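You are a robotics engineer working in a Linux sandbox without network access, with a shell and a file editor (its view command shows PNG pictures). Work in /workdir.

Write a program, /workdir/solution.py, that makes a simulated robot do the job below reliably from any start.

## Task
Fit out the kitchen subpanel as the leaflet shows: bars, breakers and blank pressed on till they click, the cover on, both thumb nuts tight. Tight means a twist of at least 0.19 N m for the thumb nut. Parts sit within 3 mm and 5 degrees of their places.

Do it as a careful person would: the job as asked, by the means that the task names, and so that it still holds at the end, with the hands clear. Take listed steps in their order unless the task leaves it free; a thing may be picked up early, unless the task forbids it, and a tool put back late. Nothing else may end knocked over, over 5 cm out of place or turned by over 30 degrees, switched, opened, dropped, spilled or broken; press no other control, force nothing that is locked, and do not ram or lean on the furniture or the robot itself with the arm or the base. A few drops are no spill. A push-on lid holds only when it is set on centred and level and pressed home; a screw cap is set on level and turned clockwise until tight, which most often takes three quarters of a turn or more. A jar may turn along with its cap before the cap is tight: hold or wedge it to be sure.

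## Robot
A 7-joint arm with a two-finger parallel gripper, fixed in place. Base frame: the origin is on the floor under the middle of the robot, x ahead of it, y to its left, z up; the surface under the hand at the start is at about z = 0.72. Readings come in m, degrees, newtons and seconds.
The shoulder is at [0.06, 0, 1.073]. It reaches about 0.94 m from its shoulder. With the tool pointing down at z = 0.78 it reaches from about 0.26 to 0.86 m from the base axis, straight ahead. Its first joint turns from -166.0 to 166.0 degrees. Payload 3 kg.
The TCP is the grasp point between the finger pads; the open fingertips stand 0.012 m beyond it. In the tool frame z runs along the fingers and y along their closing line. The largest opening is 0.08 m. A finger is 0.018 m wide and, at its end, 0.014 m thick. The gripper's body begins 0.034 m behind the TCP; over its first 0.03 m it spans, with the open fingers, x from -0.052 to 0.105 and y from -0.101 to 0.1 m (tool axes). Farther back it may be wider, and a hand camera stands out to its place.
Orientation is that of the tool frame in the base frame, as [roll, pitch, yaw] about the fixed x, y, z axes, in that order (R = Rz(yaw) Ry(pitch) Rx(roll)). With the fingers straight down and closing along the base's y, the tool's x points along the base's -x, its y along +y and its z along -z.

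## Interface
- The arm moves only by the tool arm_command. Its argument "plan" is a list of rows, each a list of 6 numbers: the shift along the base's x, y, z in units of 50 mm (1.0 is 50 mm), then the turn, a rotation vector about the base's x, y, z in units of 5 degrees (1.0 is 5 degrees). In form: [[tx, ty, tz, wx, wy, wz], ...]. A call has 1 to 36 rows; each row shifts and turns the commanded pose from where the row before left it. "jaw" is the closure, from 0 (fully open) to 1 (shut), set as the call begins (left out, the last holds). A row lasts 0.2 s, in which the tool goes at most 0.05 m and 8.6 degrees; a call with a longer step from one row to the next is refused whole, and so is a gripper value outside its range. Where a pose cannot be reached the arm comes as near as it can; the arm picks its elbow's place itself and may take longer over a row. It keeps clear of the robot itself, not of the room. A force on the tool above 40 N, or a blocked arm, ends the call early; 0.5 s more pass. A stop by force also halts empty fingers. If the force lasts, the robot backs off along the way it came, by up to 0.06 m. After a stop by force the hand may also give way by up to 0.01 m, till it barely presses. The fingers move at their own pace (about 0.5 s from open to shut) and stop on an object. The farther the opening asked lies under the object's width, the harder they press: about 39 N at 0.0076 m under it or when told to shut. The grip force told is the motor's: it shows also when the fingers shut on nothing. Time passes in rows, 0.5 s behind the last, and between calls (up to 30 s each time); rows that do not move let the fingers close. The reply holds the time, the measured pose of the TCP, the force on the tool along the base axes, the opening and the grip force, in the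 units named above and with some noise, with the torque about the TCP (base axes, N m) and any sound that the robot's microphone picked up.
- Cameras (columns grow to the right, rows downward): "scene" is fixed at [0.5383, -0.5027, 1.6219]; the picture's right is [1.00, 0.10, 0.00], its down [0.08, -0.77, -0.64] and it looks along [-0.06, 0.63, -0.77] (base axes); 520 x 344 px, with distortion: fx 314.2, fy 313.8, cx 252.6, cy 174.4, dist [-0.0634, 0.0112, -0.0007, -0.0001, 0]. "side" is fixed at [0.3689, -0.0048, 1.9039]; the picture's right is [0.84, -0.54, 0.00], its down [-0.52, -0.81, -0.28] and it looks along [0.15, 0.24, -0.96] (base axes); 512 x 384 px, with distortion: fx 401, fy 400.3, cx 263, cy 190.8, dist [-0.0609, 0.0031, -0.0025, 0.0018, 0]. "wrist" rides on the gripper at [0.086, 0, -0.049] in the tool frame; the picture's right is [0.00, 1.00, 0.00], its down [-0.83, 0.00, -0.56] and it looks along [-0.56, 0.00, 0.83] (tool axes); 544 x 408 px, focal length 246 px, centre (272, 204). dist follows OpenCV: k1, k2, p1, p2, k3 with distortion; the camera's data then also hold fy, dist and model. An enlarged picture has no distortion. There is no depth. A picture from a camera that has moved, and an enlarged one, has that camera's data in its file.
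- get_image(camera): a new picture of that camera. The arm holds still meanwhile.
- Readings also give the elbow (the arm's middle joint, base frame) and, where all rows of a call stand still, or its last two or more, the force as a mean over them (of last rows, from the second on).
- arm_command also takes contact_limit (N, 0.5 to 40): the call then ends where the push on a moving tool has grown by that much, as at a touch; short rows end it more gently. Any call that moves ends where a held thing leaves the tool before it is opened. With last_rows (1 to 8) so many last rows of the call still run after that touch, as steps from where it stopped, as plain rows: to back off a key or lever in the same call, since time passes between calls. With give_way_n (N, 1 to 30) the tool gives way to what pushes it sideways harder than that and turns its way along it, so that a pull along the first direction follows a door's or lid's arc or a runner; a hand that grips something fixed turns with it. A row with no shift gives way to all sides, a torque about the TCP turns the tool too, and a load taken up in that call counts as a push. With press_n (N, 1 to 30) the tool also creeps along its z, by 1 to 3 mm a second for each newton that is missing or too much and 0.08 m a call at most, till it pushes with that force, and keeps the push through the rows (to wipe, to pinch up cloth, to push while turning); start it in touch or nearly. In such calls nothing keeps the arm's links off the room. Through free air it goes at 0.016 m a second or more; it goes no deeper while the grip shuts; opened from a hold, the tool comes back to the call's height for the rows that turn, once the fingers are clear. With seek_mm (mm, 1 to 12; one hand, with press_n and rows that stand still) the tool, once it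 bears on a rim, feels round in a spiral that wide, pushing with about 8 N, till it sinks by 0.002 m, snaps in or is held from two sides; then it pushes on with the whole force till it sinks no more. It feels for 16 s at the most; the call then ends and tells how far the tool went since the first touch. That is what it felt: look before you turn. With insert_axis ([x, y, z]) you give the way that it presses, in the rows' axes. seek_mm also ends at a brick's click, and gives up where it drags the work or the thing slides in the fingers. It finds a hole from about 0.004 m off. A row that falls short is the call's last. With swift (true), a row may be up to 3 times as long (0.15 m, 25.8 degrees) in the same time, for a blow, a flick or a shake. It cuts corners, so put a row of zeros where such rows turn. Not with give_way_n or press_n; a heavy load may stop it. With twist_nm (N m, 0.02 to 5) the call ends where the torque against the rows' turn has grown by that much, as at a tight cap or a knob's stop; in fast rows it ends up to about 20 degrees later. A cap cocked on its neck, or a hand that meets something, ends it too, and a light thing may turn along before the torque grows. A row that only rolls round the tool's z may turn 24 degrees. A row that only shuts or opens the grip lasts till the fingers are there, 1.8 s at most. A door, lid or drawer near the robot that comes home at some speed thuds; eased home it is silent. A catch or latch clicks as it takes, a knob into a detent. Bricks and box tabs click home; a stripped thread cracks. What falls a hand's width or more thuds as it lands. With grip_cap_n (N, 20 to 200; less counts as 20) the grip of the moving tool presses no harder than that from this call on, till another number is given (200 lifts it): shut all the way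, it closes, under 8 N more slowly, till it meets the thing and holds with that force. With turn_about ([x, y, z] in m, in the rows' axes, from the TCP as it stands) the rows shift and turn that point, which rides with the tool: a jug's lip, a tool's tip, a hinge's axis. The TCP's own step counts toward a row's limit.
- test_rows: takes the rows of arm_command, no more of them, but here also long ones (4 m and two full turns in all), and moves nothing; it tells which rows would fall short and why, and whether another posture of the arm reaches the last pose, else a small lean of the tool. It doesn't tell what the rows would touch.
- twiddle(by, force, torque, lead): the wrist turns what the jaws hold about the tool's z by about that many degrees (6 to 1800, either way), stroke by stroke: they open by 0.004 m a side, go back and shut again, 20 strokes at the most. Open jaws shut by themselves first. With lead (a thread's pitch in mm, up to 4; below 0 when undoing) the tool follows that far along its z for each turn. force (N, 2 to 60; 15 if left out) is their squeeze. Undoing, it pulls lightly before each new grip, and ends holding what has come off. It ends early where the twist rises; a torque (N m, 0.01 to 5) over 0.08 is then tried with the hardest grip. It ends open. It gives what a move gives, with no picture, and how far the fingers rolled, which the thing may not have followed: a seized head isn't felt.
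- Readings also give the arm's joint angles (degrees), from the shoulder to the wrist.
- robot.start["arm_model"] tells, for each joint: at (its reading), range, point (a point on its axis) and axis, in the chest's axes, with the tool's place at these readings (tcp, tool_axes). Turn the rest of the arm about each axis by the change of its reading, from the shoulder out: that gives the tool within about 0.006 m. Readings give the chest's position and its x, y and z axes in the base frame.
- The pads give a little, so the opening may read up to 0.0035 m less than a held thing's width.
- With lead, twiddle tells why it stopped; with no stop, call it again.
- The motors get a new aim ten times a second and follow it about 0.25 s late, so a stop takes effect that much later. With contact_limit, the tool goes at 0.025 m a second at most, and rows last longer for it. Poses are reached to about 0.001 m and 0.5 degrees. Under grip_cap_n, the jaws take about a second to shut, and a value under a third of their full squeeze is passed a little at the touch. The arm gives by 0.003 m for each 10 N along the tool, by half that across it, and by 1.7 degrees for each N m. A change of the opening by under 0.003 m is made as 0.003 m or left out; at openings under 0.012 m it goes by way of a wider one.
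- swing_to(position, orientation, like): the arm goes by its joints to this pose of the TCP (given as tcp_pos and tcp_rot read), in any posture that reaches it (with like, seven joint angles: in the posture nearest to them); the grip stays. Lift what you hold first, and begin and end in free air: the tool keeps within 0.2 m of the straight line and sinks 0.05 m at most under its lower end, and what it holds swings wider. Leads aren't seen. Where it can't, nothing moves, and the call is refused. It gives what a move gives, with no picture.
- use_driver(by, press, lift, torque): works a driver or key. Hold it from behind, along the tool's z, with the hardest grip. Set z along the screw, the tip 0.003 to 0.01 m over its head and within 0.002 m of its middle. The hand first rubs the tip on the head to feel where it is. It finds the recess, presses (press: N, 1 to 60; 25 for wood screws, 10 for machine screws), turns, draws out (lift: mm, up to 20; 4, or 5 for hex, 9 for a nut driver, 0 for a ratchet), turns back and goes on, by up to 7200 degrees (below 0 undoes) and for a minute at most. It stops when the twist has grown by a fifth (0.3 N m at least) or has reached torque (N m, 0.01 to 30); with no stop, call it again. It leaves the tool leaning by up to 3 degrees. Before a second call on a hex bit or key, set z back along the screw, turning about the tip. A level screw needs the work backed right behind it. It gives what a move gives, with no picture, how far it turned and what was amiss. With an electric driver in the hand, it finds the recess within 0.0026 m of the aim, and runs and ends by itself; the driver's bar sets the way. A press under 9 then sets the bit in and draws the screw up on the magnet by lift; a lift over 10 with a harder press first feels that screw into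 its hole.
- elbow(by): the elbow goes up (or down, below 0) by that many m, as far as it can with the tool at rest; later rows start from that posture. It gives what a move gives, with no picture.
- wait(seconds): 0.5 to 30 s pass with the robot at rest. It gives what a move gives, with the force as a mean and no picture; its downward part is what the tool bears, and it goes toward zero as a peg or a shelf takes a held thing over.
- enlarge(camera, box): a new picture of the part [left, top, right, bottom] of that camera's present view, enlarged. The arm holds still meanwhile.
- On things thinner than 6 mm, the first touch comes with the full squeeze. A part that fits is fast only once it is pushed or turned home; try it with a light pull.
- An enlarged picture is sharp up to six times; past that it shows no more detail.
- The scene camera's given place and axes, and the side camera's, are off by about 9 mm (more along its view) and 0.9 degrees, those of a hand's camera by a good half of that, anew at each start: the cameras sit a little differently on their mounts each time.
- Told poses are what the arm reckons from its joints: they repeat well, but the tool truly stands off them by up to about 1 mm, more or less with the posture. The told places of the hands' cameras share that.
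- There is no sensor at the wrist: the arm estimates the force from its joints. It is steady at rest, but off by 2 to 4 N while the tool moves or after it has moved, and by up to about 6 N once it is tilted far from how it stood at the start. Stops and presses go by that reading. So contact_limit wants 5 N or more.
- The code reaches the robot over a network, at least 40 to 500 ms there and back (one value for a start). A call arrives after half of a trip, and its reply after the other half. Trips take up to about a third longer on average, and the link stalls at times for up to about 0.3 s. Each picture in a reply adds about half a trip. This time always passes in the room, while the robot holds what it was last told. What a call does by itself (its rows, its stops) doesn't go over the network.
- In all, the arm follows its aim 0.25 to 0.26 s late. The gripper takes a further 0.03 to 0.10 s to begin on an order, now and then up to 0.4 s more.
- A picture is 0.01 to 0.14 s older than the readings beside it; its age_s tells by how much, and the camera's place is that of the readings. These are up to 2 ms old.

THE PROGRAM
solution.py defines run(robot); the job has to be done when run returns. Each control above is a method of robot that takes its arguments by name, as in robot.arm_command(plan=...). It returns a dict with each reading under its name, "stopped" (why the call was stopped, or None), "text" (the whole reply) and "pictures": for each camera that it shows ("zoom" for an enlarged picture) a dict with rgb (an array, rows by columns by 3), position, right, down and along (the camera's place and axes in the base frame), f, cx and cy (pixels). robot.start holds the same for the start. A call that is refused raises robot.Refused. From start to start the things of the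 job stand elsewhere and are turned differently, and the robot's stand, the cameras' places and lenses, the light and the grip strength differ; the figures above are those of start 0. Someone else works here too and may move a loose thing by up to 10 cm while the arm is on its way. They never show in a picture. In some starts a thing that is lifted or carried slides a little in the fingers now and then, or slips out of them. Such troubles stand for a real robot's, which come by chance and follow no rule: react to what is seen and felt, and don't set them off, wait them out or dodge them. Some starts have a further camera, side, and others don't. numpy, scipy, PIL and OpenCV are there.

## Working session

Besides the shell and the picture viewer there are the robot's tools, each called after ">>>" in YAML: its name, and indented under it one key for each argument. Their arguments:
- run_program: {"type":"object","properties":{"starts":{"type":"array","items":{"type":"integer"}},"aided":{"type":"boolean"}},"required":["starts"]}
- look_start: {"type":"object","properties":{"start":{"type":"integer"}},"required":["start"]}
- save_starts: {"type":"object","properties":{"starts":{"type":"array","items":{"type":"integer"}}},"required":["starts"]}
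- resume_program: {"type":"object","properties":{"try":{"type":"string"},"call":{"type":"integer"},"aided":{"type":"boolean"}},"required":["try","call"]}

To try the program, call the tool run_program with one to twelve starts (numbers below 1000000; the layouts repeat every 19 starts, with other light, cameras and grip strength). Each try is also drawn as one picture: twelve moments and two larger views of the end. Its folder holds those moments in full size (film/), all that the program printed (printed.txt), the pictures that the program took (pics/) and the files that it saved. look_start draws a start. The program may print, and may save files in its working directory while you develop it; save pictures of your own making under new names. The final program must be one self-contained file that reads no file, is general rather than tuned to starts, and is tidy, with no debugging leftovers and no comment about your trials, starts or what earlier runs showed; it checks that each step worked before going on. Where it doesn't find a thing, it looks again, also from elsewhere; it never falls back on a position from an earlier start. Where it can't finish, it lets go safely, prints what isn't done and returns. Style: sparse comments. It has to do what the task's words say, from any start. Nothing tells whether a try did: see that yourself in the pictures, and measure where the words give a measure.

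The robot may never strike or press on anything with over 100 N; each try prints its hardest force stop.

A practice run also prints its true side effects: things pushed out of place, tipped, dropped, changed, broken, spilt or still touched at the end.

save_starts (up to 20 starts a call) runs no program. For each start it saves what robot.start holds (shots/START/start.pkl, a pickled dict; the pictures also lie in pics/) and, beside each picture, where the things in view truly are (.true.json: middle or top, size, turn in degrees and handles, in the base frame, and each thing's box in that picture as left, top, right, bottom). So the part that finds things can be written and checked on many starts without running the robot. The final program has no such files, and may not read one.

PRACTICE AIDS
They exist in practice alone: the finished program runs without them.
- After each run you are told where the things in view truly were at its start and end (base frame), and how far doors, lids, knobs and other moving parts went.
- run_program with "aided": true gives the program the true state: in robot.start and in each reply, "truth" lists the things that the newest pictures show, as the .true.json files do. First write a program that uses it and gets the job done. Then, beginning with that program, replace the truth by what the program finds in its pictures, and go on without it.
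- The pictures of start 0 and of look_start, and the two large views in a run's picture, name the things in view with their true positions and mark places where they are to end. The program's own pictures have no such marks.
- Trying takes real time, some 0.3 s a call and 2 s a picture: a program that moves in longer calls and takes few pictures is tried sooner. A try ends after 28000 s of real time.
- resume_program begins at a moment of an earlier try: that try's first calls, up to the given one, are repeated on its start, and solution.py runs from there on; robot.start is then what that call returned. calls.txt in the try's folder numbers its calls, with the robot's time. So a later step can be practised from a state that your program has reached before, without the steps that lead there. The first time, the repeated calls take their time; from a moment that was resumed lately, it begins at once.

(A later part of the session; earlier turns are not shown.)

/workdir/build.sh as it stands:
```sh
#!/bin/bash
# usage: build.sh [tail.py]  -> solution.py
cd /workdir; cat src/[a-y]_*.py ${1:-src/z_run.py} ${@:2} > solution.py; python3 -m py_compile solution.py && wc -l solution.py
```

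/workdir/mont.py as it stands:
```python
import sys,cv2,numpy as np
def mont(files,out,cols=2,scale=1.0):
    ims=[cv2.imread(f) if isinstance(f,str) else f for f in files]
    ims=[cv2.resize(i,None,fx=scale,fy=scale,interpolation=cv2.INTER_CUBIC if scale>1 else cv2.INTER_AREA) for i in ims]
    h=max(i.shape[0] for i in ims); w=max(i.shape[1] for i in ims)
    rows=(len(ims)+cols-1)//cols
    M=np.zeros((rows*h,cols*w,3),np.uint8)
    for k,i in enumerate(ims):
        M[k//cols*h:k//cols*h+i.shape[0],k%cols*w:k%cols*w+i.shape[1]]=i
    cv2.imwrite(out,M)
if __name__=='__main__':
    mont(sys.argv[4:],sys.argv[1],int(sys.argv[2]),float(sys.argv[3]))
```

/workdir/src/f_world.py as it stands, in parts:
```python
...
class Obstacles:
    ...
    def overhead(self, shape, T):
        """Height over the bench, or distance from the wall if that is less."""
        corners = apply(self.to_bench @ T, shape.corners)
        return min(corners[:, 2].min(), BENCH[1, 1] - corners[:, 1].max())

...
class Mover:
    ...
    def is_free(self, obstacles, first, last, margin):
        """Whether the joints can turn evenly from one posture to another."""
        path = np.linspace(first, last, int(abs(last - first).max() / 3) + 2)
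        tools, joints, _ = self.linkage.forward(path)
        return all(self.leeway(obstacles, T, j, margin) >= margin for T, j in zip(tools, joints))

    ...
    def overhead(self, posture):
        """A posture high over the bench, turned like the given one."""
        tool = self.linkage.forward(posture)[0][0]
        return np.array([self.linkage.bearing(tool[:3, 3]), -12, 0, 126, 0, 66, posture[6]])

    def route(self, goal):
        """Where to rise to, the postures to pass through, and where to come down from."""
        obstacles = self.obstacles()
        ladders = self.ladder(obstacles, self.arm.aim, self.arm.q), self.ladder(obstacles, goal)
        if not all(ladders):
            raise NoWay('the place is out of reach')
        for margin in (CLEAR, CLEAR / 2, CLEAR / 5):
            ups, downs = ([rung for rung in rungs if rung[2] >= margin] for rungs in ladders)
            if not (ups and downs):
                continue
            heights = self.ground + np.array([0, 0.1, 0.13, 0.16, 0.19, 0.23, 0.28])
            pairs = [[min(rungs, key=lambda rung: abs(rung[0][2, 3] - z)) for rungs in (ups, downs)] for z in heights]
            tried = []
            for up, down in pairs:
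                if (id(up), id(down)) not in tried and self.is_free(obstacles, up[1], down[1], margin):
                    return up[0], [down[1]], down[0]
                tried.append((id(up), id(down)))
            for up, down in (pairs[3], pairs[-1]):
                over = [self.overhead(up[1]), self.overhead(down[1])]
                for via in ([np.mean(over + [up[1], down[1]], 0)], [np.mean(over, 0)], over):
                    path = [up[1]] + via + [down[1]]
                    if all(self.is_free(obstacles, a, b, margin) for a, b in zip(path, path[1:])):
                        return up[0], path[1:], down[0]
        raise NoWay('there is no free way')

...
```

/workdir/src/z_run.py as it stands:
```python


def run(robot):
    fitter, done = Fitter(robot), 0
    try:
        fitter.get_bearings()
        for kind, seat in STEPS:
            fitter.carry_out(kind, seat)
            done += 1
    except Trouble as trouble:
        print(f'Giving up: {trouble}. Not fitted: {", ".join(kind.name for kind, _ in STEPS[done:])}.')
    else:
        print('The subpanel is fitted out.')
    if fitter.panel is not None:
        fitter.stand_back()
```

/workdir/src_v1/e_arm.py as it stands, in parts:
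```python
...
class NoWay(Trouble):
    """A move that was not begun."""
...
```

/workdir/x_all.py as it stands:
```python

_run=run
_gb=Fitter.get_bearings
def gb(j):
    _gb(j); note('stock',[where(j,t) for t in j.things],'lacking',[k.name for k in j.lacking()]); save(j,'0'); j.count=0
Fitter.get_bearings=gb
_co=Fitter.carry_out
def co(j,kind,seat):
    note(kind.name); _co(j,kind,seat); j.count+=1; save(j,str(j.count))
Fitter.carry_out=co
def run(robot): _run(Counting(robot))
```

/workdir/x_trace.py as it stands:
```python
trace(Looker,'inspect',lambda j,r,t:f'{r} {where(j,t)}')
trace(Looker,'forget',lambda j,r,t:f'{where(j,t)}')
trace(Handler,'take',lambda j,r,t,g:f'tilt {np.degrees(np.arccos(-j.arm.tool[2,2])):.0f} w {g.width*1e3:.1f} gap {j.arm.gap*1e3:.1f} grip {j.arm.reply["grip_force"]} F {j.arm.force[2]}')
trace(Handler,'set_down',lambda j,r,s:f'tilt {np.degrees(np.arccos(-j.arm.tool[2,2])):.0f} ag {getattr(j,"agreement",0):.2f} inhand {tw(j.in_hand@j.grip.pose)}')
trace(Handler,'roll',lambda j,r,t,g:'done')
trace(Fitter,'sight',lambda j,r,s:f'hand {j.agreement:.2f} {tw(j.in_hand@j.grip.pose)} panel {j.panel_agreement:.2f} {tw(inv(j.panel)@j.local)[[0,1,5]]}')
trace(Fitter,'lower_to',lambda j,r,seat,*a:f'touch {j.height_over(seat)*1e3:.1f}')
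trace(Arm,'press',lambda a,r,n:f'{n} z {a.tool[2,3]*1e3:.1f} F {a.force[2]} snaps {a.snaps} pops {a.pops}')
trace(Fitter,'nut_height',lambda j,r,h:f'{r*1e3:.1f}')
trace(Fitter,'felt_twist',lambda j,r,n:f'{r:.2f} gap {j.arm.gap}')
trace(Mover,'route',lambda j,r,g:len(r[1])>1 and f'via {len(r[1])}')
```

```bash
cd /workdir && cat t_route.py
```

```text
exec(open('/workdir/devvis.py').read())
import sys
KINDS={k.name:k for k in list(STOCK)+[LEAFLET]}
for s in eval(sys.argv[1]):
    try: L=pickle.load(open(f'lay/{s}.pkl','rb'))
    except Exception: continue
    j=Fitter(Fake(s)); j.panel=L['panel']; j.things=[Thing(KINDS[n],j.squared(KINDS[n],T)) for n,T in L['things']]; out=[]; t0=time.time(); a=j.arm; stat={}; tr=0
    def go(T,tag):
        global tr
        t=time.time()
        try:
            r=j.route(T); k=len(r[1]); a.q=j.linkage.solve(T)[0][0]; a.aim=a.tool=T
        except NoWay as e: k='X'; out.append(f'[{tag} {e}]'); ob=j.obstacles(); print([(round(r[2]*1e3),r[1].round()) for r in j.ladder(ob,a.aim,a.q)],'\n',[(round(r[2]*1e3),r[1].round()) for r in j.ladder(ob,T)])
        stat[k]=stat.get(k,0)+1; tr=max(tr,time.time()-t)
    for kind,seat in STEPS:
        seats=j.ways_in(kind,seat); o=''
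        if kind is COVER:
            for t in j.loose(NUT)+j.loose(BLANK):
                covered = Obstacles(j.bodies(t) + [(COVER.bulk, j.panel @ seat), (STAND, UPRIGHT)], j.panel); grips=grips_at(t.kind,t.rest)
                if not j.usable(t.pose, grips, covered, 1, 5 * MM):
                    w=dict(rest=0,then=[g for g in grips if g.final]); m=j.way_to_move(t,grips,**w); tag='side'
                    if not m: m=j.way_to_move(t,awkward_grips_at(t.kind,0),**w); tag='side!'
                    out.append(f'{tag}:{t.kind.name[:3]}{(apply(inv(j.panel),t.centre)[:2]*1e3).round()}{"" if m else "X"}')
                    if m: t.pose=m[2]
        for k in range(8):
            c=j.loose(kind)
            if not c: o+='?'; break
            mv=next((m for m in (j.next_move(t,seats) for t in c) if m),None)
            if mv is None: mv=next((m for m in (j.awkward_move(t,seats) for t in c) if m),None); o+='!'
            if mv is None: mv=next((m for m in (j.way_to_clear(t) for t in c) if m),None); o+='c'
            if mv is None:
                t=c[0]; o+=f'X{(apply(inv(j.panel),t.centre)[:2]*1e3).round()} r{np.linalg.norm((t.centre-j.linkage.shoulder)[:2]):.2f} rest{t.rest}'; t.pose=seats[0]; t.fitted=True; break
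            t,g,spot=mv
            go(j.vantage(t.centre,.3 if kind is COVER else .2,t),'look'); a.gap=g.gap; go(raised(t.pose@g.pose,LIFT),'hover '+t.kind.name)
            if spot is not None:
                j.held,j.in_hand=t,inv(g.pose); a.gap=g.width; go(raised(spot@g.pose,.04),'down '+t.kind.name); j.held=None; t.pose=spot
            elif t.rest: t.pose=t.pose@inv(t.kind.rests[1])@shift(y=.004)
            else:
                S=j.at_seat(kind,[g],seats)[g]; j.held,j.in_hand=t,inv(g.pose); a.gap=g.width; go(raised(S@g.pose,.078 if kind in BARS+BREAKERS else .04),'seat '+t.kind.name); j.held=None; t.pose=S; t.fitted=True; a.aim=raised(S@g.pose,.08); break
        if o: out.append(kind.name[:3]+':'+o)
    print(s,f'{time.time()-t0:.0f}s route max {tr:.1f}s',stat,' '.join(out),flush=True)
```

```bash
cd /workdir && python3 - <<'E'
p='src/f_world.py'; s=open(p).read()
old=s[s.index("            for up, down in (pairs[3], pairs[-1]):"):s.index("        raise NoWay('there is no free way')")]
new='''            for up, down in (pairs[3], pairs[-1]):
                for via in self.detours(up[1], down[1]):
                    path = [up[1]] + via + [down[1]]
                    if all(self.is_free(obstacles, a, b, margin) for a, b in zip(path, path[1:])):
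                        return up[0], path[1:], down[0]
'''
s=s.replace(old,new)
s=s.replace('''    def route(self, goal):''','''    def detours(self, first, last):
        """Lists of postures by which to go over the things between two postures."""
        over = [self.overhead(first), self.overhead(last)]
        yield from ([np.mean(over + [first, last], 0)], [np.mean(over, 0)], over)
        for shoulder, elbow in ((-10, -12), (-4, -20), (-14, 0)):
            lift = np.array([0, shoulder, 0, elbow, 0, 0, 0])
            yield from ([first + lift, np.mean(over, 0)], [np.mean(over, 0), last + lift], [first + lift, *over, last + lift])

    def route(self, goal):''')
open(p,'w').write(s)
E
./build.sh; cat devvis.py | head -40; time python3 t_route.py "[17]"
```

```text
1841 solution.py
for f in sorted(__import__('glob').glob('/workdir/src/[a-y]_*.py')): exec(compile(open(f).read(),f,'exec'))
import pickle,glob,json,time
from mont import mont
def load(run,mount=None):
    mount=np.eye(4) if mount is None else mount
    return [View(l['pic'],frame(Rotation.from_euler('xyz',l['tcp_rot'],degrees=True).as_matrix(),l['tcp_pos']),l['gap'],mount) for l in pickle.load(open(f'runs/{run}/log.pkl','rb'))]
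def startview(s):
    d=pickle.load(open(f'shots/{s}/start.pkl','rb')); return View(d['pictures']['wrist'],frame(Rotation.from_euler('xyz',d['tcp_rot'],degrees=True).as_matrix(),d['tcp_pos']),0.08,np.eye(4))
PAL=np.array([[90,70,40],[0,0,0],[255,0,0],[0,80,255],[0,220,0],[255,255,0],[255,120,0],[255,0,255],[255,255,255],[140,140,140]],np.uint8)
def tonepic(v):
    m=v.maps[...,:10]*[.8,1,1,1,1,1.02,1,1,1.05,.9]; o=PAL[m.argmax(2)]; o[m.max(2)<0.4]=(0,160,160); return o[:,:,::-1].copy()
def draw(v,items,s=2):
    im=cv2.resize(v.rgb.astype(np.uint8)[:,:,::-1],None,fx=s,fy=s,interpolation=cv2.INTER_CUBIC)
    for sh,T in items:
        e=Edges(v,sh,T,[])
        if len(e.index)<3: continue
        for p in v.project(apply(T,sh.points[e.index])): cv2.circle(im,tuple(((p+0.5)*s*8-4).astype(int)),5,(255,255,0),-1,cv2.LINE_AA,3)
    return im
def tw(T): return (untwist(T)*[1e3,1e3,1e3,57.3,57.3,57.3]).round(2)
np.set_printoptions(suppress=True,linewidth=160,precision=4)
def mkview(d,mount):
    v=View.__new__(View); v.rgb=d['rgb'].astype(np.float32); v.smooth=cv2.GaussianBlur(np.sqrt(v.rgb+8)*16,(0,0),0.8)
    v.f,v.middle,v.told,v.tool,v.gap=d['f'],d['middle'],d['told'],d['tool'],d['gap']; v.mount=mount; v.size=np.array(v.rgb.shape[1::-1]); v.maps=None; return v
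def survey(path):
    d=pickle.load(open(path,'rb')); V=[mkview(x,d['mount']) for x in d['views']]
    for v in V: v.maps=tone_maps(v.rgb,d['wood'])
    return V,d
def bgr(v): return v.rgb.astype(np.uint8)[:,:,::-1].copy()
class Fake:
    class Refused(Exception): pass
    def __init__(s,n):
        s.start=pickle.load(open(f'/workdir/shots/{n%19}/start.pkl','rb')); s.L=Linkage(s.start); s.q=np.array(s.start['joint angles']); s.T=s.L.forward(s.q)[0][0]; s.gap=0.08; s.n=0
    def reply(s):
        s.n+=1
        return {'stopped':None,'text':'','t':0,'tcp_pos':s.T[:3,3].tolist(),'tcp_rot':Rotation.from_matrix(s.T[:3,:3]).as_euler('xyz',degrees=True).tolist(),'joint angles':s.q.tolist(),'finger_gap':s.gap,'wrist_force':[0,0,0],'wrist_torque':[0,0,0],'grip_force':0}
    def swing_to(s,position,orientation,like):
        s.T=frame(Rotation.from_euler('xyz',orientation,degrees=True).as_matrix(),position); s.q=np.array(like); return s.reply()
    def arm_command(s,plan,jaw=None,**k):
        for r in plan:
            r=np.array(r); s.T=frame(Rotation.from_rotvec(r[3:]*5,degrees=True).as_matrix()@s.T[:3,:3],s.T[:3,3]+r[:3]*0.05)
17 12s route max 0.1s {1: 78, 3: 1} blu:! side:thu[  59. -152.]
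real	0m12.204s
user	0m12.193s
sys	0m0.043s
```

```bash
cd /workdir && ./build.sh src/z_run.py x_lib.py x_trace.py x_all.py
```

```text
1907 solution.py
```

>>> run_program:
  starts: [0,1,2,3,4,5,6,7,8,9,10,11]

```text
start 0: the simulator could not run this start; take another

start 1: the program ran to its end; ended at 2317 s after 1097 calls; force stops 1, the hardest at 40 N; side effects: none; picture: runs/027_start1/film.png
truly, at the start (base frame, m): subpanel cover middle [0.604, -0.311, 0.737], turned -8.0 degrees; neutral bar middle [0.416, 0.361, 0.728], turned -6.0 degrees; ground bar middle [0.632, 0.406, 0.728], turned 122.0 degrees; double breaker middle [0.74, 0.396, 0.745], turned -64.0 degrees; red breaker middle [0.71, 0.274, 0.732], turned -117.0 degrees; blue breaker middle [0.487, 0.438, 0.732], turned 112.0 degrees; yellow breaker middle [0.33, 0.525, 0.732], turned -132.0 degrees; yellow breaker middle [0.591, 0.298, 0.732], turned 23.0 degrees; red breaker middle [0.518, 0.583, 0.732], turned 58.0 degrees; blue breaker middle [0.341, 0.125, 0.732], turned -82.0 degrees; thumb nut middle [0.321, 0.236, 0.728], turned -142.0 degrees; thumb nut middle [0.397, -0.147, 0.728], turned -41.0 degrees; filler blank middle [0.414, 0.269, 0.732], turned 125.0 degrees
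truly, at the end (base frame, m): subpanel cover middle [0.52, 0.05, 0.805], turned 90.0 degrees; neutral bar middle [0.592, 0.05, 0.746], turned -90.0 degrees; ground bar middle [0.448, 0.05, 0.746], turned 90.0 degrees; double breaker middle [0.52, 0.14, 0.776], turned -90.0 degrees; red breaker middle [0.52, 0.102, 0.776], turned -90.0 degrees; blue breaker middle [0.52, 0.076, 0.776], turned -90.0 degrees; yellow breaker middle [0.52, -0.002, 0.776], turned -90.0 degrees; yellow breaker middle [0.52, 0.024, 0.776], turned -90.0 degrees; red breaker middle [0.52, -0.027, 0.776], turned -90.0 degrees; blue breaker middle [0.52, -0.053, 0.776], turned -90.0 degrees; thumb nut middle [0.52, -0.088, 0.799], turned -116.0 degrees; thumb nut middle [0.52, 0.188, 0.799], turned -179.0 degrees; filler blank middle [0.52, 0.05, 0.799], turned -90.0 degrees
Trying again: the nut does not find its stud.
The subpanel is fitted out.

start 2: the simulator could not run this start; take another

start 3: the simulator could not run this start; take another

start 4: the simulator could not run this start; take another

start 5: the simulator could not run this start; take another

start 6: the simulator could not run this start; take another

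start 7: the simulator could not run this start; take another

start 8: the program ran to its end; ended at 2596 s after 1753 calls; force stops 0; side effects: none; picture: runs/027_start8/film.png
truly, at the start (base frame, m): subpanel cover middle [0.769, 0.061, 0.737], turned 27.0 degrees; neutral bar middle [0.294, 0.776, 0.728], turned 11.0 degrees; ground bar middle [0.207, 0.564, 0.728], turned 70.0 degrees; double breaker middle [0.327, 0.501, 0.745], turned 74.0 degrees; red breaker middle [0.559, 0.493, 0.732], turned 27.0 degrees; blue breaker middle [0.081, 0.424, 0.732], turned -131.0 degrees; yellow breaker middle [0.056, 0.627, 0.732], turned -23.0 degrees; yellow breaker middle [0.345, 0.631, 0.732], turned -169.0 degrees; red breaker middle [0.264, 0.295, 0.732], turned -24.0 degrees; blue breaker middle [0.256, 0.428, 0.732], turned 51.0 degrees; thumb nut middle [0.655, 0.346, 0.728], turned 7.0 degrees; thumb nut middle [0.184, 0.38, 0.728], turned -76.0 degrees; filler blank middle [0.148, 0.728, 0.732], turned -130.0 degrees
truly, at the end (base frame, m): 
Trying again: the neutral bar would not stand up.
Trying again: the thumb nut slipped out.
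Trying again: the neutral bar would not stand up.
Trying again: the thumb nut slipped out.
Trying again: the neutral bar would not stand up.
Trying again: the neutral bar would not stand up.
Trying again: the neutral bar would not stand up.
Trying again: the thumb nut slipped out.
Trying again: the arm did not arrive (the held thing left the tool; the commanded pose is now the measured one).
Trying again: the thumb nut slipped out.
Trying again: the neutral bar would not stand up.
Trying again: the neutral bar would not stand up.
Giving up: the neutral bar would not stand up. Not fitted: neutral bar, double breaker, red breaker, blue breaker, yellow breaker, yellow breaker, red breaker, blue breaker, cover, thumb nut, thumb nut, blank.

start 9: the simulator could not run this start; take another

start 10: the program ran to its end; ended at 981 s after 596 calls; force stops 2, the hardest at 64 N; side effects: none; picture: runs/027_start10/film.png
truly, at the start (base frame, m): subpanel cover middle [0.678, 0.116, 0.737], turned -141.0 degrees; neutral bar middle [-0.062, 0.589, 0.728], turned -166.0 degrees; ground bar middle [0.05, 0.539, 0.73], turned 34.0 degrees; double breaker middle [0.506, 0.515, 0.745], turned 78.0 degrees; red breaker middle [0.291, 0.501, 0.754], turned -61.0 degrees; blue breaker middle [0.199, 0.506, 0.732], turned 160.0 degrees; yellow breaker middle [0.332, 0.675, 0.732], turned 38.0 degrees; yellow breaker middle [0.087, 0.718, 0.732], turned -80.0 degrees; red breaker middle [0.114, 0.445, 0.754], turned -41.0 degrees; blue breaker middle [0.17, 0.403, 0.732], turned 161.0 degrees; thumb nut middle [0.255, 0.231, 0.728], turned 11.0 degrees; thumb nut middle [0.363, 0.175, 0.728], turned 123.0 degrees; filler blank middle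 [0.216, 0.626, 0.732], turned 93.0 degrees
truly, at the end (base frame, m): subpanel cover middle [0.678, 0.116, 0.737], turned -141.0 degrees; neutral bar middle [0.454, 0.383, 0.746], turned 135.0 degrees; ground bar middle [0.352, 0.281, 0.746], turned -45.0 degrees; double breaker middle [0.339, 0.396, 0.776], turned -45.0 degrees; red breaker middle [0.458, 0.278, 0.776], turned -45.0 degrees; blue breaker middle [0.385, 0.351, 0.776], turned -45.0 degrees; yellow breaker middle [0.421, 0.314, 0.776], turned -45.0 degrees; yellow breaker middle [0.44, 0.296, 0.776], turned -45.0 degrees; red breaker middle [0.367, 0.369, 0.776], turned -45.0 degrees; blue breaker middle [0.476, 0.259, 0.776], turned -45.0 degrees; thumb nut middle [0.075, 0.573, 0.728], turned 147.0 degrees; thumb nut middle [0.363, 0.175, 0.728], turned 123.0 degrees; filler blank middle [0.216, 0.626, 0.732], turned 93.0 degrees
Trying again: the arm did not arrive (stopped in row 2: the force on the tool passed its limit at 49 N (the readings are from after the stop); the commanded pose is now the measured one).
Trying again: the yellow breaker slipped out.
Trying again: the thumb nut is not where it was.
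Trying again: the thumb nut is not where it was.
Trying again: the thumb nut is not where it was.
Trying again: the thumb nut is not where it was.
Trying again: the thumb nut is not where it was.
Trying again: the thumb nut is not where it was.
Trying again: the thumb nut is not where it was.
Trying again: the thumb nut is not where it was.
Trying again: the thumb nut is not where it was.
Trying again: the thumb nut is not where it was.
Trying again: the thumb nut is not where it was.
Trying again: the thumb nut is not where it was.
Giving up: the thumb nut is not where it was. Not fitted: cover, thumb nut, thumb nut, blank.

start 11: the simulator could not run this start; take another
```

```bash
cd /workdir; ls runs | tail -14; for s in 1 10; do echo == $s; cat runs/027_start$s/trace.txt | cut -c1-170; done | head -330
```

```text
025_start0
026_start0
027_start0
027_start1
027_start10
027_start11
027_start2
027_start3
027_start4
027_start5
027_start6
027_start7
027_start8
027_start9
== 1
stock ['lea [ 83. 392.] rest0', 'cov [361.  85.] rest0', 'dou [-345.  219.] rest2', 'red [-224.  190.] rest2', 'red [-533.   -3.] rest2', 'blu [-388.  -34.] rest2', 'blu 
checkpoint 0 58
ground bar
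  inspect True gro [-355.  111.] rest1 n62
  roll done n72
  inspect True gro [-349.   99.] rest0 n75
  take tilt 0 w 11.6 gap 11.1 grip 35.1 F -3.0 n82
  sight hand 0.91 [ 0.2  0.5 -0.   0.6 -0.8  0. ] panel 0.89 [0.1 0.2 0. ] n87
  sight hand 0.90 [ 0.2  0.5  0.1  0.7 -0.7 -0.1] panel 0.87 [ 0.1  0.2 -0. ] n89
  lower_to touch 2.3 n91
  press 12 z 758.9 F 10.7 snaps 1 pops 0 n92
checkpoint 1 95
neutral bar
  inspect True neu [-311. -104.] rest1 n99
  roll done n109
  inspect True neu [-325. -103.] rest0 n112
  take tilt 0 w 11.6 gap 11.1 grip 34.6 F -0.4 n119
  sight hand 0.84 [ 0.6  0.5  0.2  0.6 -0.7  0. ] panel 0.80 [ 0.2  0.  -0. ] n123
  sight hand 0.86 [ 0.6  0.6  0.4  0.8 -1.   0. ] panel 0.81 [ 0.  -0.3 -0. ] n125
  lower_to touch 2.5 n127
  press 12 z 760.2 F 11.22 snaps 1 pops 0 n128
  press 20 z 759.2 F 18.49 snaps 2 pops 0 n129
checkpoint 2 132
double breaker
  inspect True dou [-346.  219.] rest1 n135
  take tilt 20 w 44.0 gap 44.0 grip 34.3 F -3.5 n142
  set_down tilt 58 ag 0.61 inhand [-6.9  0.2  0.2 -0.  11.6  0.2] n152
  inspect True dou [-355.  139.] rest0 n158
  take tilt 0 w 44.0 gap 43.7 grip 34.6 F -1.8 n165
  sight hand 0.82 [-0.2  0.1  0.5 -0.  -0.7 -0.1] panel 0.78 [-0.  -0.1  0. ] n169
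  sight hand 0.81 [-0.3  0.1  0.6 -0.1 -0.6 -0.2] panel 0.85 [-0.2 -0.1 -0. ] n171
  lower_to touch 0.9 n173
  press 12 z 800.4 F 9.76 snaps 2 pops 0 n174
  press 20 z 800.3 F 17.32 snaps 2 pops 0 n175
  press 28 z 799.5 F 24.56 snaps 3 pops 0 n176
checkpoint 3 179
red breaker
  inspect True red [-224.  190.] rest2 n182
  take tilt 0 w 45.4 gap 45.9 grip 35.1 F -2.7 n191
  set_down tilt 0 ag 0.77 inhand [ 0.6 -0.1  0.2 -0.4  0.1  0.8] n198
  inspect True red [-199.  220.] rest2 n201
  take tilt 13 w 44.0 gap 44.0 grip 34.8 F -1.3 n208
  set_down tilt 77 ag 0.98 inhand [-0.4  0.3 -0.9 -0.1  0.2  0.3] n217
  inspect True red [-251.  245.] rest0 n220
  take tilt 0 w 44.0 gap 43.5 grip 35.6 F -1.7 n227
  sight hand 0.82 [ 0.3  0.1  0.5  0.1 -1.2 -0.1] panel 0.86 [0.3 0.  0. ] n231
  sight hand 0.91 [ 0.3  0.1  0.5  0.1 -1.5 -0.1] panel 0.85 [0.2 0.  0. ] n233
  lower_to touch 7.3 n235
  press 12 z 800.9 F 5.7 snaps 3 pops 0 n236
  press 12 z 800.2 F 9.18 snaps 3 pops 0 n237
  press 20 z 799.7 F 17.82 snaps 4 pops 0 n238
checkpoint 4 241
blue breaker
  inspect True blu [-388.  -34.] rest2 n244
  take tilt 13 w 44.0 gap 44.0 grip 35.0 F -1.0 n251
  set_down tilt 13 ag 0.83 inhand [ 0.   0.1  0.  -0.3  0.1 -0. ] n258
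  inspect True blu [-375.   -5.] rest2 n261
  take tilt 20 w 44.0 gap 44.0 grip 35.0 F -1.9 n268
  set_down tilt 70 ag 0.98 inhand [-0.5  0.2  0.1 -0.2 -0.2  0.3] n277
  inspect True blu [-351. -105.] rest0 n280
  take tilt 0 w 44.0 gap 43.7 grip 35.1 F -1.6 n287
  sight hand 0.82 [-0.   0.1  0.9 -0.1 -0.9  0. ] panel 0.93 [-0.2 -0.2 -0. ] n291
  sight hand 0.85 [ 0.1  0.1  0.7 -0.  -0.9  0.1] panel 0.86 [-0.1 -0.2  0. ] n293
  lower_to touch 1.1 n295
  press 12 z 800.7 F 10.14 snaps 4 pops 0 n296
  press 20 z 799.9 F 17.78 snaps 5 pops 0 n297
checkpoint 5 300
yellow breaker
  inspect True yel [-248.   70.] rest2 n303
  take tilt 0 w 45.4 gap 45.9 grip 35.3 F -0.6 n311
  set_down tilt 1 ag 0.82 inhand [-0.3  0.4  0.5 -0.4  0.3 -0.2] n318
  inspect True yel [-300.   70.] rest2 n321
  take tilt 20 w 44.0 gap 44.0 grip 35.1 F -3.1 n329
  set_down tilt 70 ag 0.99 inhand [-1.   0.2 -0.7 -0.1 -0.1  0.3] n339
  inspect True yel [-351.  -30.] rest0 n342
  take tilt 0 w 44.0 gap 43.7 grip 34.9 F -0.8 n349
  sight hand 0.81 [-0.3  0.1  0.6 -0.  -1.   0.2] panel 0.92 [-0.  0.  0.] n353
  sight hand 0.78 [-0.1  0.1  0.4 -0.1 -1.2  0.3] panel 0.96 [-0.1 -0.2  0. ] n355
  lower_to touch 0.9 n357
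  press 12 z 800.4 F 9.79 snaps 5 pops 0 n358
  press 20 z 799.4 F 17.95 snaps 6 pops 0 n359
checkpoint 6 362
yellow breaker
  inspect True yel [-475. -191.] rest2 n365
  take tilt 20 w 44.0 gap 44.0 grip 35.0 F -2.2 n373
  set_down tilt 70 ag 0.98 inhand [-0.7  0.2 -0.2 -0.  -0.3  0.2] n382
  inspect True yel [-426. -131.] rest0 n385
  take tilt 0 w 44.0 gap 43.7 grip 34.8 F -1.4 n392
  sight hand 0.83 [ 0.3  0.1  0.4  0.1 -1.2  0. ] panel 0.92 [ 0.   0.3 -0. ] n397
  sight hand 0.83 [ 0.2  0.1  0.5 -0.  -1.2 -0. ] panel 0.87 [ 0.7  0.3 -0. ] n399
  lower_to touch 0.9 n401
  press 12 z 800.3 F 10.0 snaps 6 pops 0 n402
  press 20 z 799.3 F 17.45 snaps 7 pops 0 n403
checkpoint 7 406
red breaker
  inspect True red [-533.   -3.] rest2 n409
  take tilt 0 w 44.0 gap 44.0 grip 34.5 F 1.3 n417
  set_down tilt 1 ag 0.96 inhand [-0.3  0.2 -0.6 -0.2  0.5  0.2] n424
  inspect True red [-450.  -80.] rest2 n427
  take tilt 20 w 44.0 gap 44.0 grip 35.3 F 0.8 n434
  set_down tilt 70 ag 0.98 inhand [-1.4  0.1 -0.2  0.  -0.3  0.1] n443
  inspect True red [-377.  -56.] rest0 n446
  take tilt 0 w 44.0 gap 43.5 grip 34.9 F -1.4 n453
  sight hand 0.79 [ 0.1  0.   0.6 -0.  -1.4  0.3] panel 0.92 [-0.2  0.2 -0. ] n458
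  sight hand 0.99 [ 0.4  0.1  0.4 -0.  -1.6  0.1] panel 0.80 [0.2 0.2 0. ] n460
  lower_to touch 0.9 n462
  press 12 z 800.4 F 9.37 snaps 7 pops 0 n463
  press 20 z 799.6 F 17.3 snaps 8 pops 0 n464
checkpoint 8 467
blue breaker
  inspect True blu [ -75. -179.] rest2 n470
  take tilt 18 w 45.4 gap 45.9 grip 35.0 F -2.4 n477
  set_down tilt 19 ag 0.88 inhand [ 0.4  0.1  0.1 -0.3 -1.3  0.2] n486
  inspect True blu [-301.   20.] rest2 n489
  take tilt 20 w 44.0 gap 44.0 grip 34.9 F -0.8 n496
  set_down tilt 72 ag 0.75 inhand [ 0.3  0.1  1.   0.1 -2.4  0.1] n506
  inspect True blu [-376.  -80.] rest0 n509
  take tilt 0 w 44.0 gap 43.7 grip 34.9 F -0.2 n516
  sight hand 0.82 [ 0.2  0.1  0.7 -0.  -1.2 -0. ] panel 0.96 [ 0.2  0.3 -0. ] n521
  sight hand 0.85 [ 0.1  0.1  0.9 -0.1 -1.  -0. ] panel 0.98 [-0.1  0.1 -0. ] n523
  lower_to touch 0.6 n525
  press 12 z 800.5 F 10.17 snaps 8 pops 0 n526
  press 20 z 799.6 F 17.74 snaps 9 pops 0 n527
checkpoint 9 530
cover
  inspect True cov [361.  85.] rest0 n532
  take tilt 0 w 10.0 gap 10.0 grip 34.8 F -6.6 n539
  sight hand 0.88 [-0.3  0.1  0.1  0.6  0.1  0.2] panel 0.66 [-0.  0.  0.] n542
  sight hand 0.89 [-0.3  0.2  0.1  0.6  0.1  0.2] panel 0.70 [-0.1  0.2  0. ] n544
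  lower_to touch 0.1 n546
checkpoint 10 549
thumb nut
  inspect True thu [ 197. -122.] rest0 n552
  take tilt 22 w 26.0 gap 25.9 grip 34.9 F -0.2 n560
  set_down tilt 22 ag 1.00 inhand [ 1.6  0.3 -1.   0.5 -0.2  0.2] n567
  inspect True thu [325.  47.] rest0 n570
  take tilt 0 w 26.0 gap 25.9 grip 35.1 F -0.8 n577
  sight hand 1.00 [-0.1  0.2  0.9  0.2 -0.7  0. ] panel 0.93 [ 0.3 -0.1 -0. ] n582
  sight hand 1.00 [-0.1  0.3  1.   0.2 -0.7  0. ] panel 0.99 [ 0.2 -0.  -0. ] n584
  lower_to touch 2.9 n586
  press 8 z 816.8 F 5.73 snaps 9 pops 0 n587
  nut_height 6.1 n592
  nut_height 6.0 n596
  nut_height 5.9 n598
  nut_height 5.9 n602
  nut_height 6.0 n604
  nut_height 3.6 n622
  nut_height 3.6 n624
  nut_height 4.0 n628
  nut_height 4.0 n630
  nut_height 2.8 n638
  nut_height 3.0 n640
  nut_height 1.4 n658
  nut_height 0.2 n670
  felt_twist 0.00 gap 0.0321 n676
  felt_twist 0.23 gap 0.0243 n696
  felt_twist 0.20 gap 0.0243 n701
  felt_twist 0.23 gap 0.0243 n705
  felt_twist 0.20 gap 0.0243 n709
  felt_twist -0.03 gap 0.0324 n715
  felt_twist 0.21 gap 0.0254 n720
  felt_twist 0.25 gap 0.0254 n724
  felt_twist 0.24 gap 0.0257 n728
  felt_twist 0.21 gap 0.0257 n732
  felt_twist 0.19 gap 0.0259 n736
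  felt_twist 0.25 gap 0.0259 n740
  felt_twist 0.16 gap 0.0259 n744
  felt_twist 0.09 gap 0.0324 n763
  felt_twist 0.41 gap 0.0248 n768
checkpoint 11 769
thumb nut
  inspect True thu [-185. -199.] rest0 n772
  take tilt 0 w 26.0 gap 25.9 grip 35.1 F -1.8 n779
  sight hand 0.99 [ 0.4  0.2  0.5 -0.  -0.8 -0. ] panel 0.95 [ 0.3  0.5 -0. ] n784
  sight hand 1.00 [ 0.8  0.3  0.2 -0.3 -0.4 -0. ] panel 0.99 [ 0.   0.5 -0. ] n786
  lower_to touch 0.9 n788
  set_down tilt 1 ag 1.00 inhand [ 1.4  0.3  0.6 -0.1 -0.3 -0. ] n798
  inspect True thu [-276.   19.] rest0 n801
  take tilt 0 w 26.0 gap 24.3 grip 34.3 F -0.6 n808
  sight hand 1.00 [-1.1  0.3  0.8  0.2 -0.7  0. ] panel 0.95 [ 0.   0.4 -0. ] n813
  sight hand 1.00 [-0.8  0.3  0.5  0.1 -0.4  0. ] panel 1.00 [0.2 0.3 0. ] n815
  lower_to touch 0.7 n817
  nut_height 5.9 n821
  nut_height 4.7 n833
  nut_height 4.4 n835
  nut_height 2.4 n853
  nut_height 2.8 n857
  nut_height 2.8 n859
  nut_height 2.2 n867
  nut_height 2.3 n869
  nut_height 1.7 n873
  nut_height 1.8 n875
  nut_height 1.2 n879
  nut_height 1.3 n881
  nut_height 1.3 n887
  nut_height 1.1 n889
  nut_height 1.5 n893
  nut_height 1.4 n895
  nut_height 1.0 n903
  felt_twist 0.01 gap 0.0319 n909
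  felt_twist -0.14 gap 0.0321 n936
  felt_twist -0.06 gap 0.0321 n963
  felt_twist 0.02 gap 0.0321 n990
  felt_twist -0.08 gap 0.0316 n1017
  felt_twist -0.05 gap 0.0324 n1044
  felt_twist 0.08 gap 0.0243 n1056
  felt_twist 0.03 gap 0.0243 n1062
  felt_twist 0.12 gap 0.0243 n1066
  felt_twist 0.22 gap 0.0243 n1070
checkpoint 12 1071
blank
  inspect True bla [-218. -106.] rest0 n1075
  take tilt 0 w 33.4 gap 33.2 grip 35.0 F -0.9 n1082
  sight hand 0.96 [-1.2 -0.   0.3 -0.  -2.7  0.1] panel 0.79 [ 0.1 -0.   0. ] n1087
  sight hand 0.99 [-0.3  0.  -0.2 -0.  -2.8  0.2] panel 0.99 [0.1 0.1 0. ] n1089
  lower_to touch 1.0 n1091
  press 12 z 807.4 F 10.87 snaps 9 pops 0 n1092
  press 20 z 806.2 F 18.48 snaps 10 pops 0 n1093
checkpoint 13 1096
== 10
stock ['lea [  9. 447.] rest0', 'cov [347.  41.] rest0', 'dou [-56. 202.] rest2', 'red [-284. -124.] rest0', 'red [-198.   39.] rest0', 'blu [-267.  -21.] rest2', 'blu [-
checkpoint 0 57
ground bar
  inspect True gro [-397. -103.] rest0 n61
  take tilt 20 w 11.6 gap 11.2 grip 33.6 F -1.9 n68
  set_down tilt 20 ag 0.00 inhand [0. 0. 0. 0. 0. 0.] n74
  inspect True gro [-401.  -55.] rest0 n77
  take tilt 0 w 11.6 gap 11.2 grip 34.1 F -1.6 n84
  sight hand 0.92 [-0.4 -0.1  0.6 -0.  -0.2 -0.2] panel 0.89 [-0.2 -0.  -0. ] n89
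  sight hand 0.91 [-0.  -0.   0.7  0.2 -0.5 -0.2] panel 0.88 [-0.1  0.5 -0. ] n91
  lower_to touch 2.5 n93
  press 12 z 759.9 F 9.7 snaps 1 pops 0 n94
checkpoint 1 97
neutral bar
  inspect: TROUBLE the arm did not arrive (stopped in row 2: the force on the tool passed its limit at 49 N (the readings are from after the stop); the commanded pose is 
  inspect True neu [-510. -146.] rest1 n104
  roll done n114
  inspect True neu [-499. -152.] rest0 n118
  take tilt 0 w 11.6 gap 11.2 grip 33.9 F -1.8 n125
  sight hand 0.90 [ 0.4 -0.   0.2  0.1 -0.1 -0. ] panel 0.79 [ 0.3 -0.3 -0. ] n130
  sight hand 0.91 [ 0.4 -0.1  0.4  0.  -0.6 -0. ] panel 0.72 [ 0.  -0.1  0. ] n132
  lower_to touch 2.3 n134
  press 12 z 760.5 F 10.49 snaps 1 pops 0 n135
  press 20 z 759.6 F 18.26 snaps 2 pops 0 n136
checkpoint 2 139
double breaker
  inspect True dou [-56. 202.] rest2 n142
  take tilt 20 w 44.0 gap 44.2 grip 33.4 F -3.5 n149
  set_down tilt 20 ag 0.81 inhand [ 0.3 -0.1 -0.3  0.  -0.2  0.2] n157
  inspect True dou [-451. -105.] rest1 n160
  take tilt 44 w 44.0 gap 43.8 grip 33.6 F -4.1 n167
  set_down tilt 44 ag 0.94 inhand [ 0.5  0.2  1.   0.3 -1.6  0. ] n176
  inspect True dou [-449. -105.] rest0 n180
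  take tilt 0 w 44.0 gap 43.8 grip 34.1 F -3.1 n187
  sight hand 0.75 [-0.1 -0.1  0.6 -0.1 -0.6 -0.3] panel 0.92 [0. 0. 0.] n190
  sight hand 0.80 [-0.1 -0.2  0.6 -0.2 -0.5 -0.2] panel 0.94 [-0.2  0.1  0. ] n192
  lower_to touch 0.5 n194
  press 12 z 800.4 F 8.86 snaps 2 pops 0 n195
  press 20 z 799.3 F 16.35 snaps 3 pops 0 n196
checkpoint 3 199
red breaker
  inspect True red [-284. -124.] rest0 n203
  take tilt 0 w 44.0 gap 43.5 grip 33.7 F -2.2 n210
  sight hand 0.79 [-0.   0.1  4.7  0.1 -1.1 -0.3] panel 0.87 [ 0.  -0.3 -0. ] n214
  sight hand 0.81 [-0.   0.1  4.7  0.1 -1.2 -0.4] panel 0.80 [ 0.  -0.2 -0. ] n216
  lower_to touch 0.6 n218
  press 12 z 804.8 F 9.43 snaps 3 pops 0 n219
  press 20 z 804.6 F 18.43 snaps 3 pops 0 n220
  press 28 z 803.8 F 26.19 snaps 4 pops 0 n221
checkpoint 4 224
blue breaker
  inspect True blu [-267.  -21.] rest2 n228
  take tilt 44 w 44.0 gap 43.8 grip 34.1 F -2.3 n235
  set_down tilt 46 ag 0.99 inhand [-0.2  0.2  0.3  0.2  0.5 -0. ] n245
  inspect True blu [-449. -105.] rest0 n249
  take tilt 0 w 44.0 gap 43.8 grip 34.1 F -2.0 n256
  sight hand 0.85 [ 0.7  0.1  0.4  0.1 -0.7 -0.4] panel 0.83 [ 0.3 -0.2 -0. ] n261
  sight hand 0.79 [ 0.7  0.1  0.4  0.1 -0.8 -0.3] panel 0.80 [-0.1 -0.3 -0. ] n263
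  lower_to touch 0.8 n265
  press 12 z 800.6 F 10.06 snaps 4 pops 0 n266
  press 20 z 799.4 F 17.85 snaps 5 pops 0 n267
checkpoint 5 270
yellow breaker
  inspect True yel [-292.  193.] rest2 n273
  take tilt 20 w 44.0 gap 44.2 grip 33.9 F -1.3 n280
  set_down tilt 70 ag 0.88 inhand [-0.1 -0.  -0.1  0.1 -0.1 -0. ] n291
  inspect True yel [-401.  -80.] rest0 n294
  take tilt 0 w 44.0 gap 43.8 grip 33.9 F -2.8 n301
  sight hand 0.84 [ 0.6 -0.1  6.5 -0.  -1.3 -0.1] panel 0.92 [-0.  -0.5 -0. ] n305
  sight hand 0.75 [ 0.3 -0.1  6.7 -0.1 -1.  -0.2] panel 0.88 [ 0.1 -0.5 -0. ] n307
  lower_to touch 0.8 n309
  press 12 z 806.9 F 10.06 snaps 5 pops 0 n310
  press 20 z 805.5 F 17.65 snaps 6 pops 0 n311
checkpoint 6 314
yellow breaker
  inspect True yel [-496.   51.] rest2 n317
  take: TROUBLE the yellow breaker slipped out n324
  forget yel [-496.   51.] rest2 n324
  inspect True yel [-495.   48.] rest2 n330
  take tilt 20 w 44.0 gap 44.2 grip 34.6 F -0.7 n337
  set_down tilt 70 ag 0.89 inhand [-0.4  0.1 -0.2  0.  -0.4  0. ] n346
  inspect True yel [-426.  -55.] rest0 n349
  take tilt 0 w 44.0 gap 43.5 grip 34.1 F -2.9 n356
  sight hand 0.77 [ 0.4 -0.   0.4 -0.  -1.5  0. ] panel 0.92 [ 0.  -0.7 -0. ] n361
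  sight hand 0.82 [-0.3 -0.1  0.9 -0.1 -0.9 -0.1] panel 0.81 [ 0.4 -0.3 -0.1] n363
  lower_to touch 0.5 n365
  press 12 z 800.7 F 10.05 snaps 6 pops 0 n366
  press 20 z 800.5 F 18.26 snaps 6 pops 0 n367
  press 28 z 800.0 F 25.5 snaps 7 pops 0 n368
checkpoint 7 371
red breaker
  inspect True red [-199.   40.] rest0 n374
  take tilt 0 w 44.0 gap 43.8 grip 33.7 F -2.4 n382
  sight hand 0.83 [ 0.4  0.2  0.3  0.2 -0.5 -0.7] panel 0.81 [-0.2 -0.4  0. ] n386
  sight hand 0.79 [ 0.4  0.1  0.3  0.2 -0.5 -0.7] panel 0.79 [-0.1 -0.1  0. ] n388
  lower_to touch 0.7 n390
  press 12 z 800.4 F 9.5 snaps 7 pops 0 n391
  press 20 z 799.4 F 17.61 snaps 8 pops 0 n392
checkpoint 8 395
blue breaker
  inspect True blu [-215. -115.] rest2 n399
  take tilt 44 w 44.0 gap 43.8 grip 34.2 F -2.0 n406
  set_down tilt 47 ag 0.98 inhand [-0.3  0.2  1.3  0.7  0.9  0.1] n416
  inspect True blu [-475. -130.] rest0 n420
  take tilt 0 w 44.0 gap 43.8 grip 34.2 F -1.3 n427
  sight hand 0.80 [ 0.2  0.2  0.3  0.2 -0.4 -0.4] panel 0.85 [-0.3 -0.4 -0. ] n432
  sight hand 0.68 [-0.6 -0.   0.3  0.1  0.6 -0.1] panel 0.82 [-0.1 -0.2  0. ] n434
  lower_to touch 0.8 n436
  press 12 z 800.6 F 10.35 snaps 8 pops 0 n437
```

```bash
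cd /workdir && for s in 0 2 3 4 5 6 7 9 11; do echo == $s; ls runs/027_start$s | tr '\n' ' '; echo; done; sed -n '/checkpoint 8/,$p' runs/027_start10/trace.txt | cut -c1-150 | tail -n +9| head -40; echo; head -60 runs/027_start8/trace.txt | cut -c1-250
```

```text
== 0
log.txt pics printed.txt solution.py 
== 2
log.txt pics printed.txt solution.py 
== 3
log.txt pics printed.txt solution.py 
== 4
log.txt pics printed.txt solution.py 
== 5
log.txt pics printed.txt solution.py 
== 6
log.txt pics printed.txt solution.py 
== 7
log.txt pics printed.txt solution.py 
== 9
log.txt pics printed.txt solution.py 
== 11
log.txt pics printed.txt solution.py 
  sight hand 0.68 [-0.6 -0.   0.3  0.1  0.6 -0.1] panel 0.82 [-0.1 -0.2  0. ] n434
  lower_to touch 0.8 n436
  press 12 z 800.6 F 10.35 snaps 8 pops 0 n437
  press 20 z 800.4 F 18.0 snaps 8 pops 0 n438
  press 28 z 799.5 F 25.54 snaps 9 pops 0 n439
checkpoint 9 442
cover
  inspect True thu [ -33. -176.] rest0 n446
  take tilt 9 w 26.0 gap 24.6 grip 34.3 F -1.4 n453
  route via 2 n453
  set_down tilt 12 ag 0.53 inhand [ 1.4  0.   0.9  0.   8.6 -0.5] n462
  inspect True thu [  83. -140.] rest0 n467
  take: TROUBLE the thumb nut is not where it was n472
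  inspect True thu [  83. -140.] rest0 n478
  take: TROUBLE the thumb nut is not where it was n483
  inspect True thu [  83. -140.] rest0 n489
  take: TROUBLE the thumb nut is not where it was n494
  inspect True thu [  83. -140.] rest0 n500
  take: TROUBLE the thumb nut is not where it was n505
  inspect True thu [  83. -140.] rest0 n511
  take: TROUBLE the thumb nut is not where it was n516
  inspect True thu [  83. -140.] rest0 n522
  take: TROUBLE the thumb nut is not where it was n527
  inspect True thu [  83. -140.] rest0 n533
  take: TROUBLE the thumb nut is not where it was n538
  inspect True thu [  83. -140.] rest0 n544
  take: TROUBLE the thumb nut is not where it was n549
  inspect True thu [  83. -140.] rest0 n555
  take: TROUBLE the thumb nut is not where it was n560
  inspect True thu [  83. -140.] rest0 n566
  take: TROUBLE the thumb nut is not where it was n571
  inspect True thu [  83. -140.] rest0 n577
  take: TROUBLE the thumb nut is not where it was n582
  inspect True thu [  83. -140.] rest0 n588
  take: TROUBLE the thumb nut is not where it was n593

stock ['lea [ 77. 400.] rest0', 'cov [402.  17.] rest0', 'dou [-223.   16.] rest2', 'red [-54. 173.] rest2', 'red [-122. -175.] rest2', 'blu [-222.  -86.] rest2', 'blu [-343. -214.] rest2', 'yel [-303.  119.] rest2', 'yel [-504.  -87.] rest2', 'gro [
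checkpoint 0 53
ground bar
  inspect True gro [-353.  -26.] rest1 n57
  take tilt 0 w 21.5 gap 20.4 grip 41.0 F 0.2 n64
  set_down tilt 0 ag 0.00 inhand [0. 0. 0. 0. 0. 0.] n70
  inspect True gro [-375.   19.] rest1 n73
  roll done n83
  inspect True gro [-381.   32.] rest0 n89
  take tilt 0 w 11.6 gap 11.1 grip 40.6 F 0.2 n96
  sight hand 0.87 [-0.1  0.2 -0.6 -0.4  0.2  0.2] panel 0.73 [0.2 0.3 0. ] n101
  sight hand 0.81 [-0.3  0.1 -0.  -0.7 -0.7  0.1] panel 0.82 [ 0.2  0.5 -0.1] n103
  lower_to touch 7.7 n105
  press 12 z 758.2 F 8.34 snaps 1 pops 0 n106
checkpoint 1 109
neutral bar
  inspect True thu [119. 138.] rest0 n112
  take tilt 22 w 26.0 gap 25.9 grip 41.2 F 0.2 n120
  set_down tilt 22 ag 1.00 inhand [ 2.4  0.2 -0.3  0.   0.   0. ] n129
  inspect True thu [223. 195.] rest0 n132
  take tilt 0 w 26.0 gap 24.4 grip 41.1 F 1.4 n139
  set_down tilt 0 ag 1.00 inhand [ 0.2  0.2  1.3  0.1 -0.1 -0. ] n146
  inspect True thu [251. 146.] rest0 n149
  take tilt 0 w 26.0 gap 24.4 grip 41.1 F 0.2 n156
  set_down tilt 0 ag 1.00 inhand [ 0.2  0.2  1.   0.2 -0.1 -0. ] n163
  inspect True thu [252. 147.] rest0 n166
  take tilt 0 w 26.0 gap 24.4 grip 41.3 F 1.5 n173
  set_down tilt 0 ag 1.00 inhand [ 0.1  0.2  0.6  0.2 -0.2 -0. ] n180
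  inspect True thu [251. 147.] rest0 n183
  take tilt 0 w 26.0 gap 24.4 grip 41.0 F 0.7 n190
  set_down tilt 0 ag 1.00 inhand [0.  0.3 0.9 0.1 0.  0. ] n197
  inspect True thu [252. 147.] rest0 n200
  take tilt 0 w 26.0 gap 24.4 grip 41.1 F 0.3 n207
  set_down tilt 0 ag 1.00 inhand [-0.1  0.3  1.   0.3 -0.3 -0. ] n214
  inspect True thu [251. 146.] rest0 n217
  take tilt 0 w 26.0 gap 24.4 grip 40.5 F 1.1 n224
  set_down tilt 0 ag 1.00 inhand [-0.5  0.2  1.1  0.1 -0.1 -0. ] n231
  inspect True thu [252. 147.] rest0 n234
  take tilt 0 w 26.0 gap 24.4 grip 41.1 F 0.0 n241
  set_down tilt 0 ag 1.00 inhand [ 0.1  0.2  1.3  0.1 -0.3 -0. ] n248
  inspect True thu [251. 146.] rest0 n251
  take tilt 0 w 26.0 gap 24.4 grip 40.8 F -0.2 n258
  set_down tilt 0 ag 1.00 inhand [0.3 0.3 1.3 0.1 0.1 0. ] n265
  inspect True thu [251. 146.] rest0 n268
  take tilt 0 w 26.0 gap 24.4 grip 41.2 F 0.3 n275
  set_down tilt 0 ag 1.00 inhand [ 0.4  0.2  1.3  0.1 -0.2 -0. ] n282
  inspect True thu [251. 147.] rest0 n286
  take tilt 0 w 26.0 gap 24.4 grip 40.9 F 0.1 n293
  set_down tilt 0 ag 1.00 inhand [ 0.3  0.3  0.4  0.1 -0.3 -0. ] n300
  inspect True thu [251. 147.] rest0 n303
  take tilt 0 w 26.0 gap 24.4 grip 41.1 F 1.0 n310
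  set_down tilt 0 ag 1.00 inhand [-0.3  0.2  0.7  0.1 -0.4 -0. ] n317
  inspect True thu [251. 147.] rest0 n320
  take: TROUBLE the thumb nut slipped out n327
  forget thu [248. 147.] rest0 n327
  inspect True thu [252. 148.] rest0 n333
  take tilt 0 w 26.0 gap 24.4 grip 41.0 F 0.9 n340
  set_down tilt 0 ag 1.00 inhand [-0.1  0.2  0.8  0.1  0.1  0. ] n347
  inspect True thu [251. 147.] rest0 n350
  take tilt 0 w 26.0 gap 24.4 grip 41.0 F 0.3 n357
```

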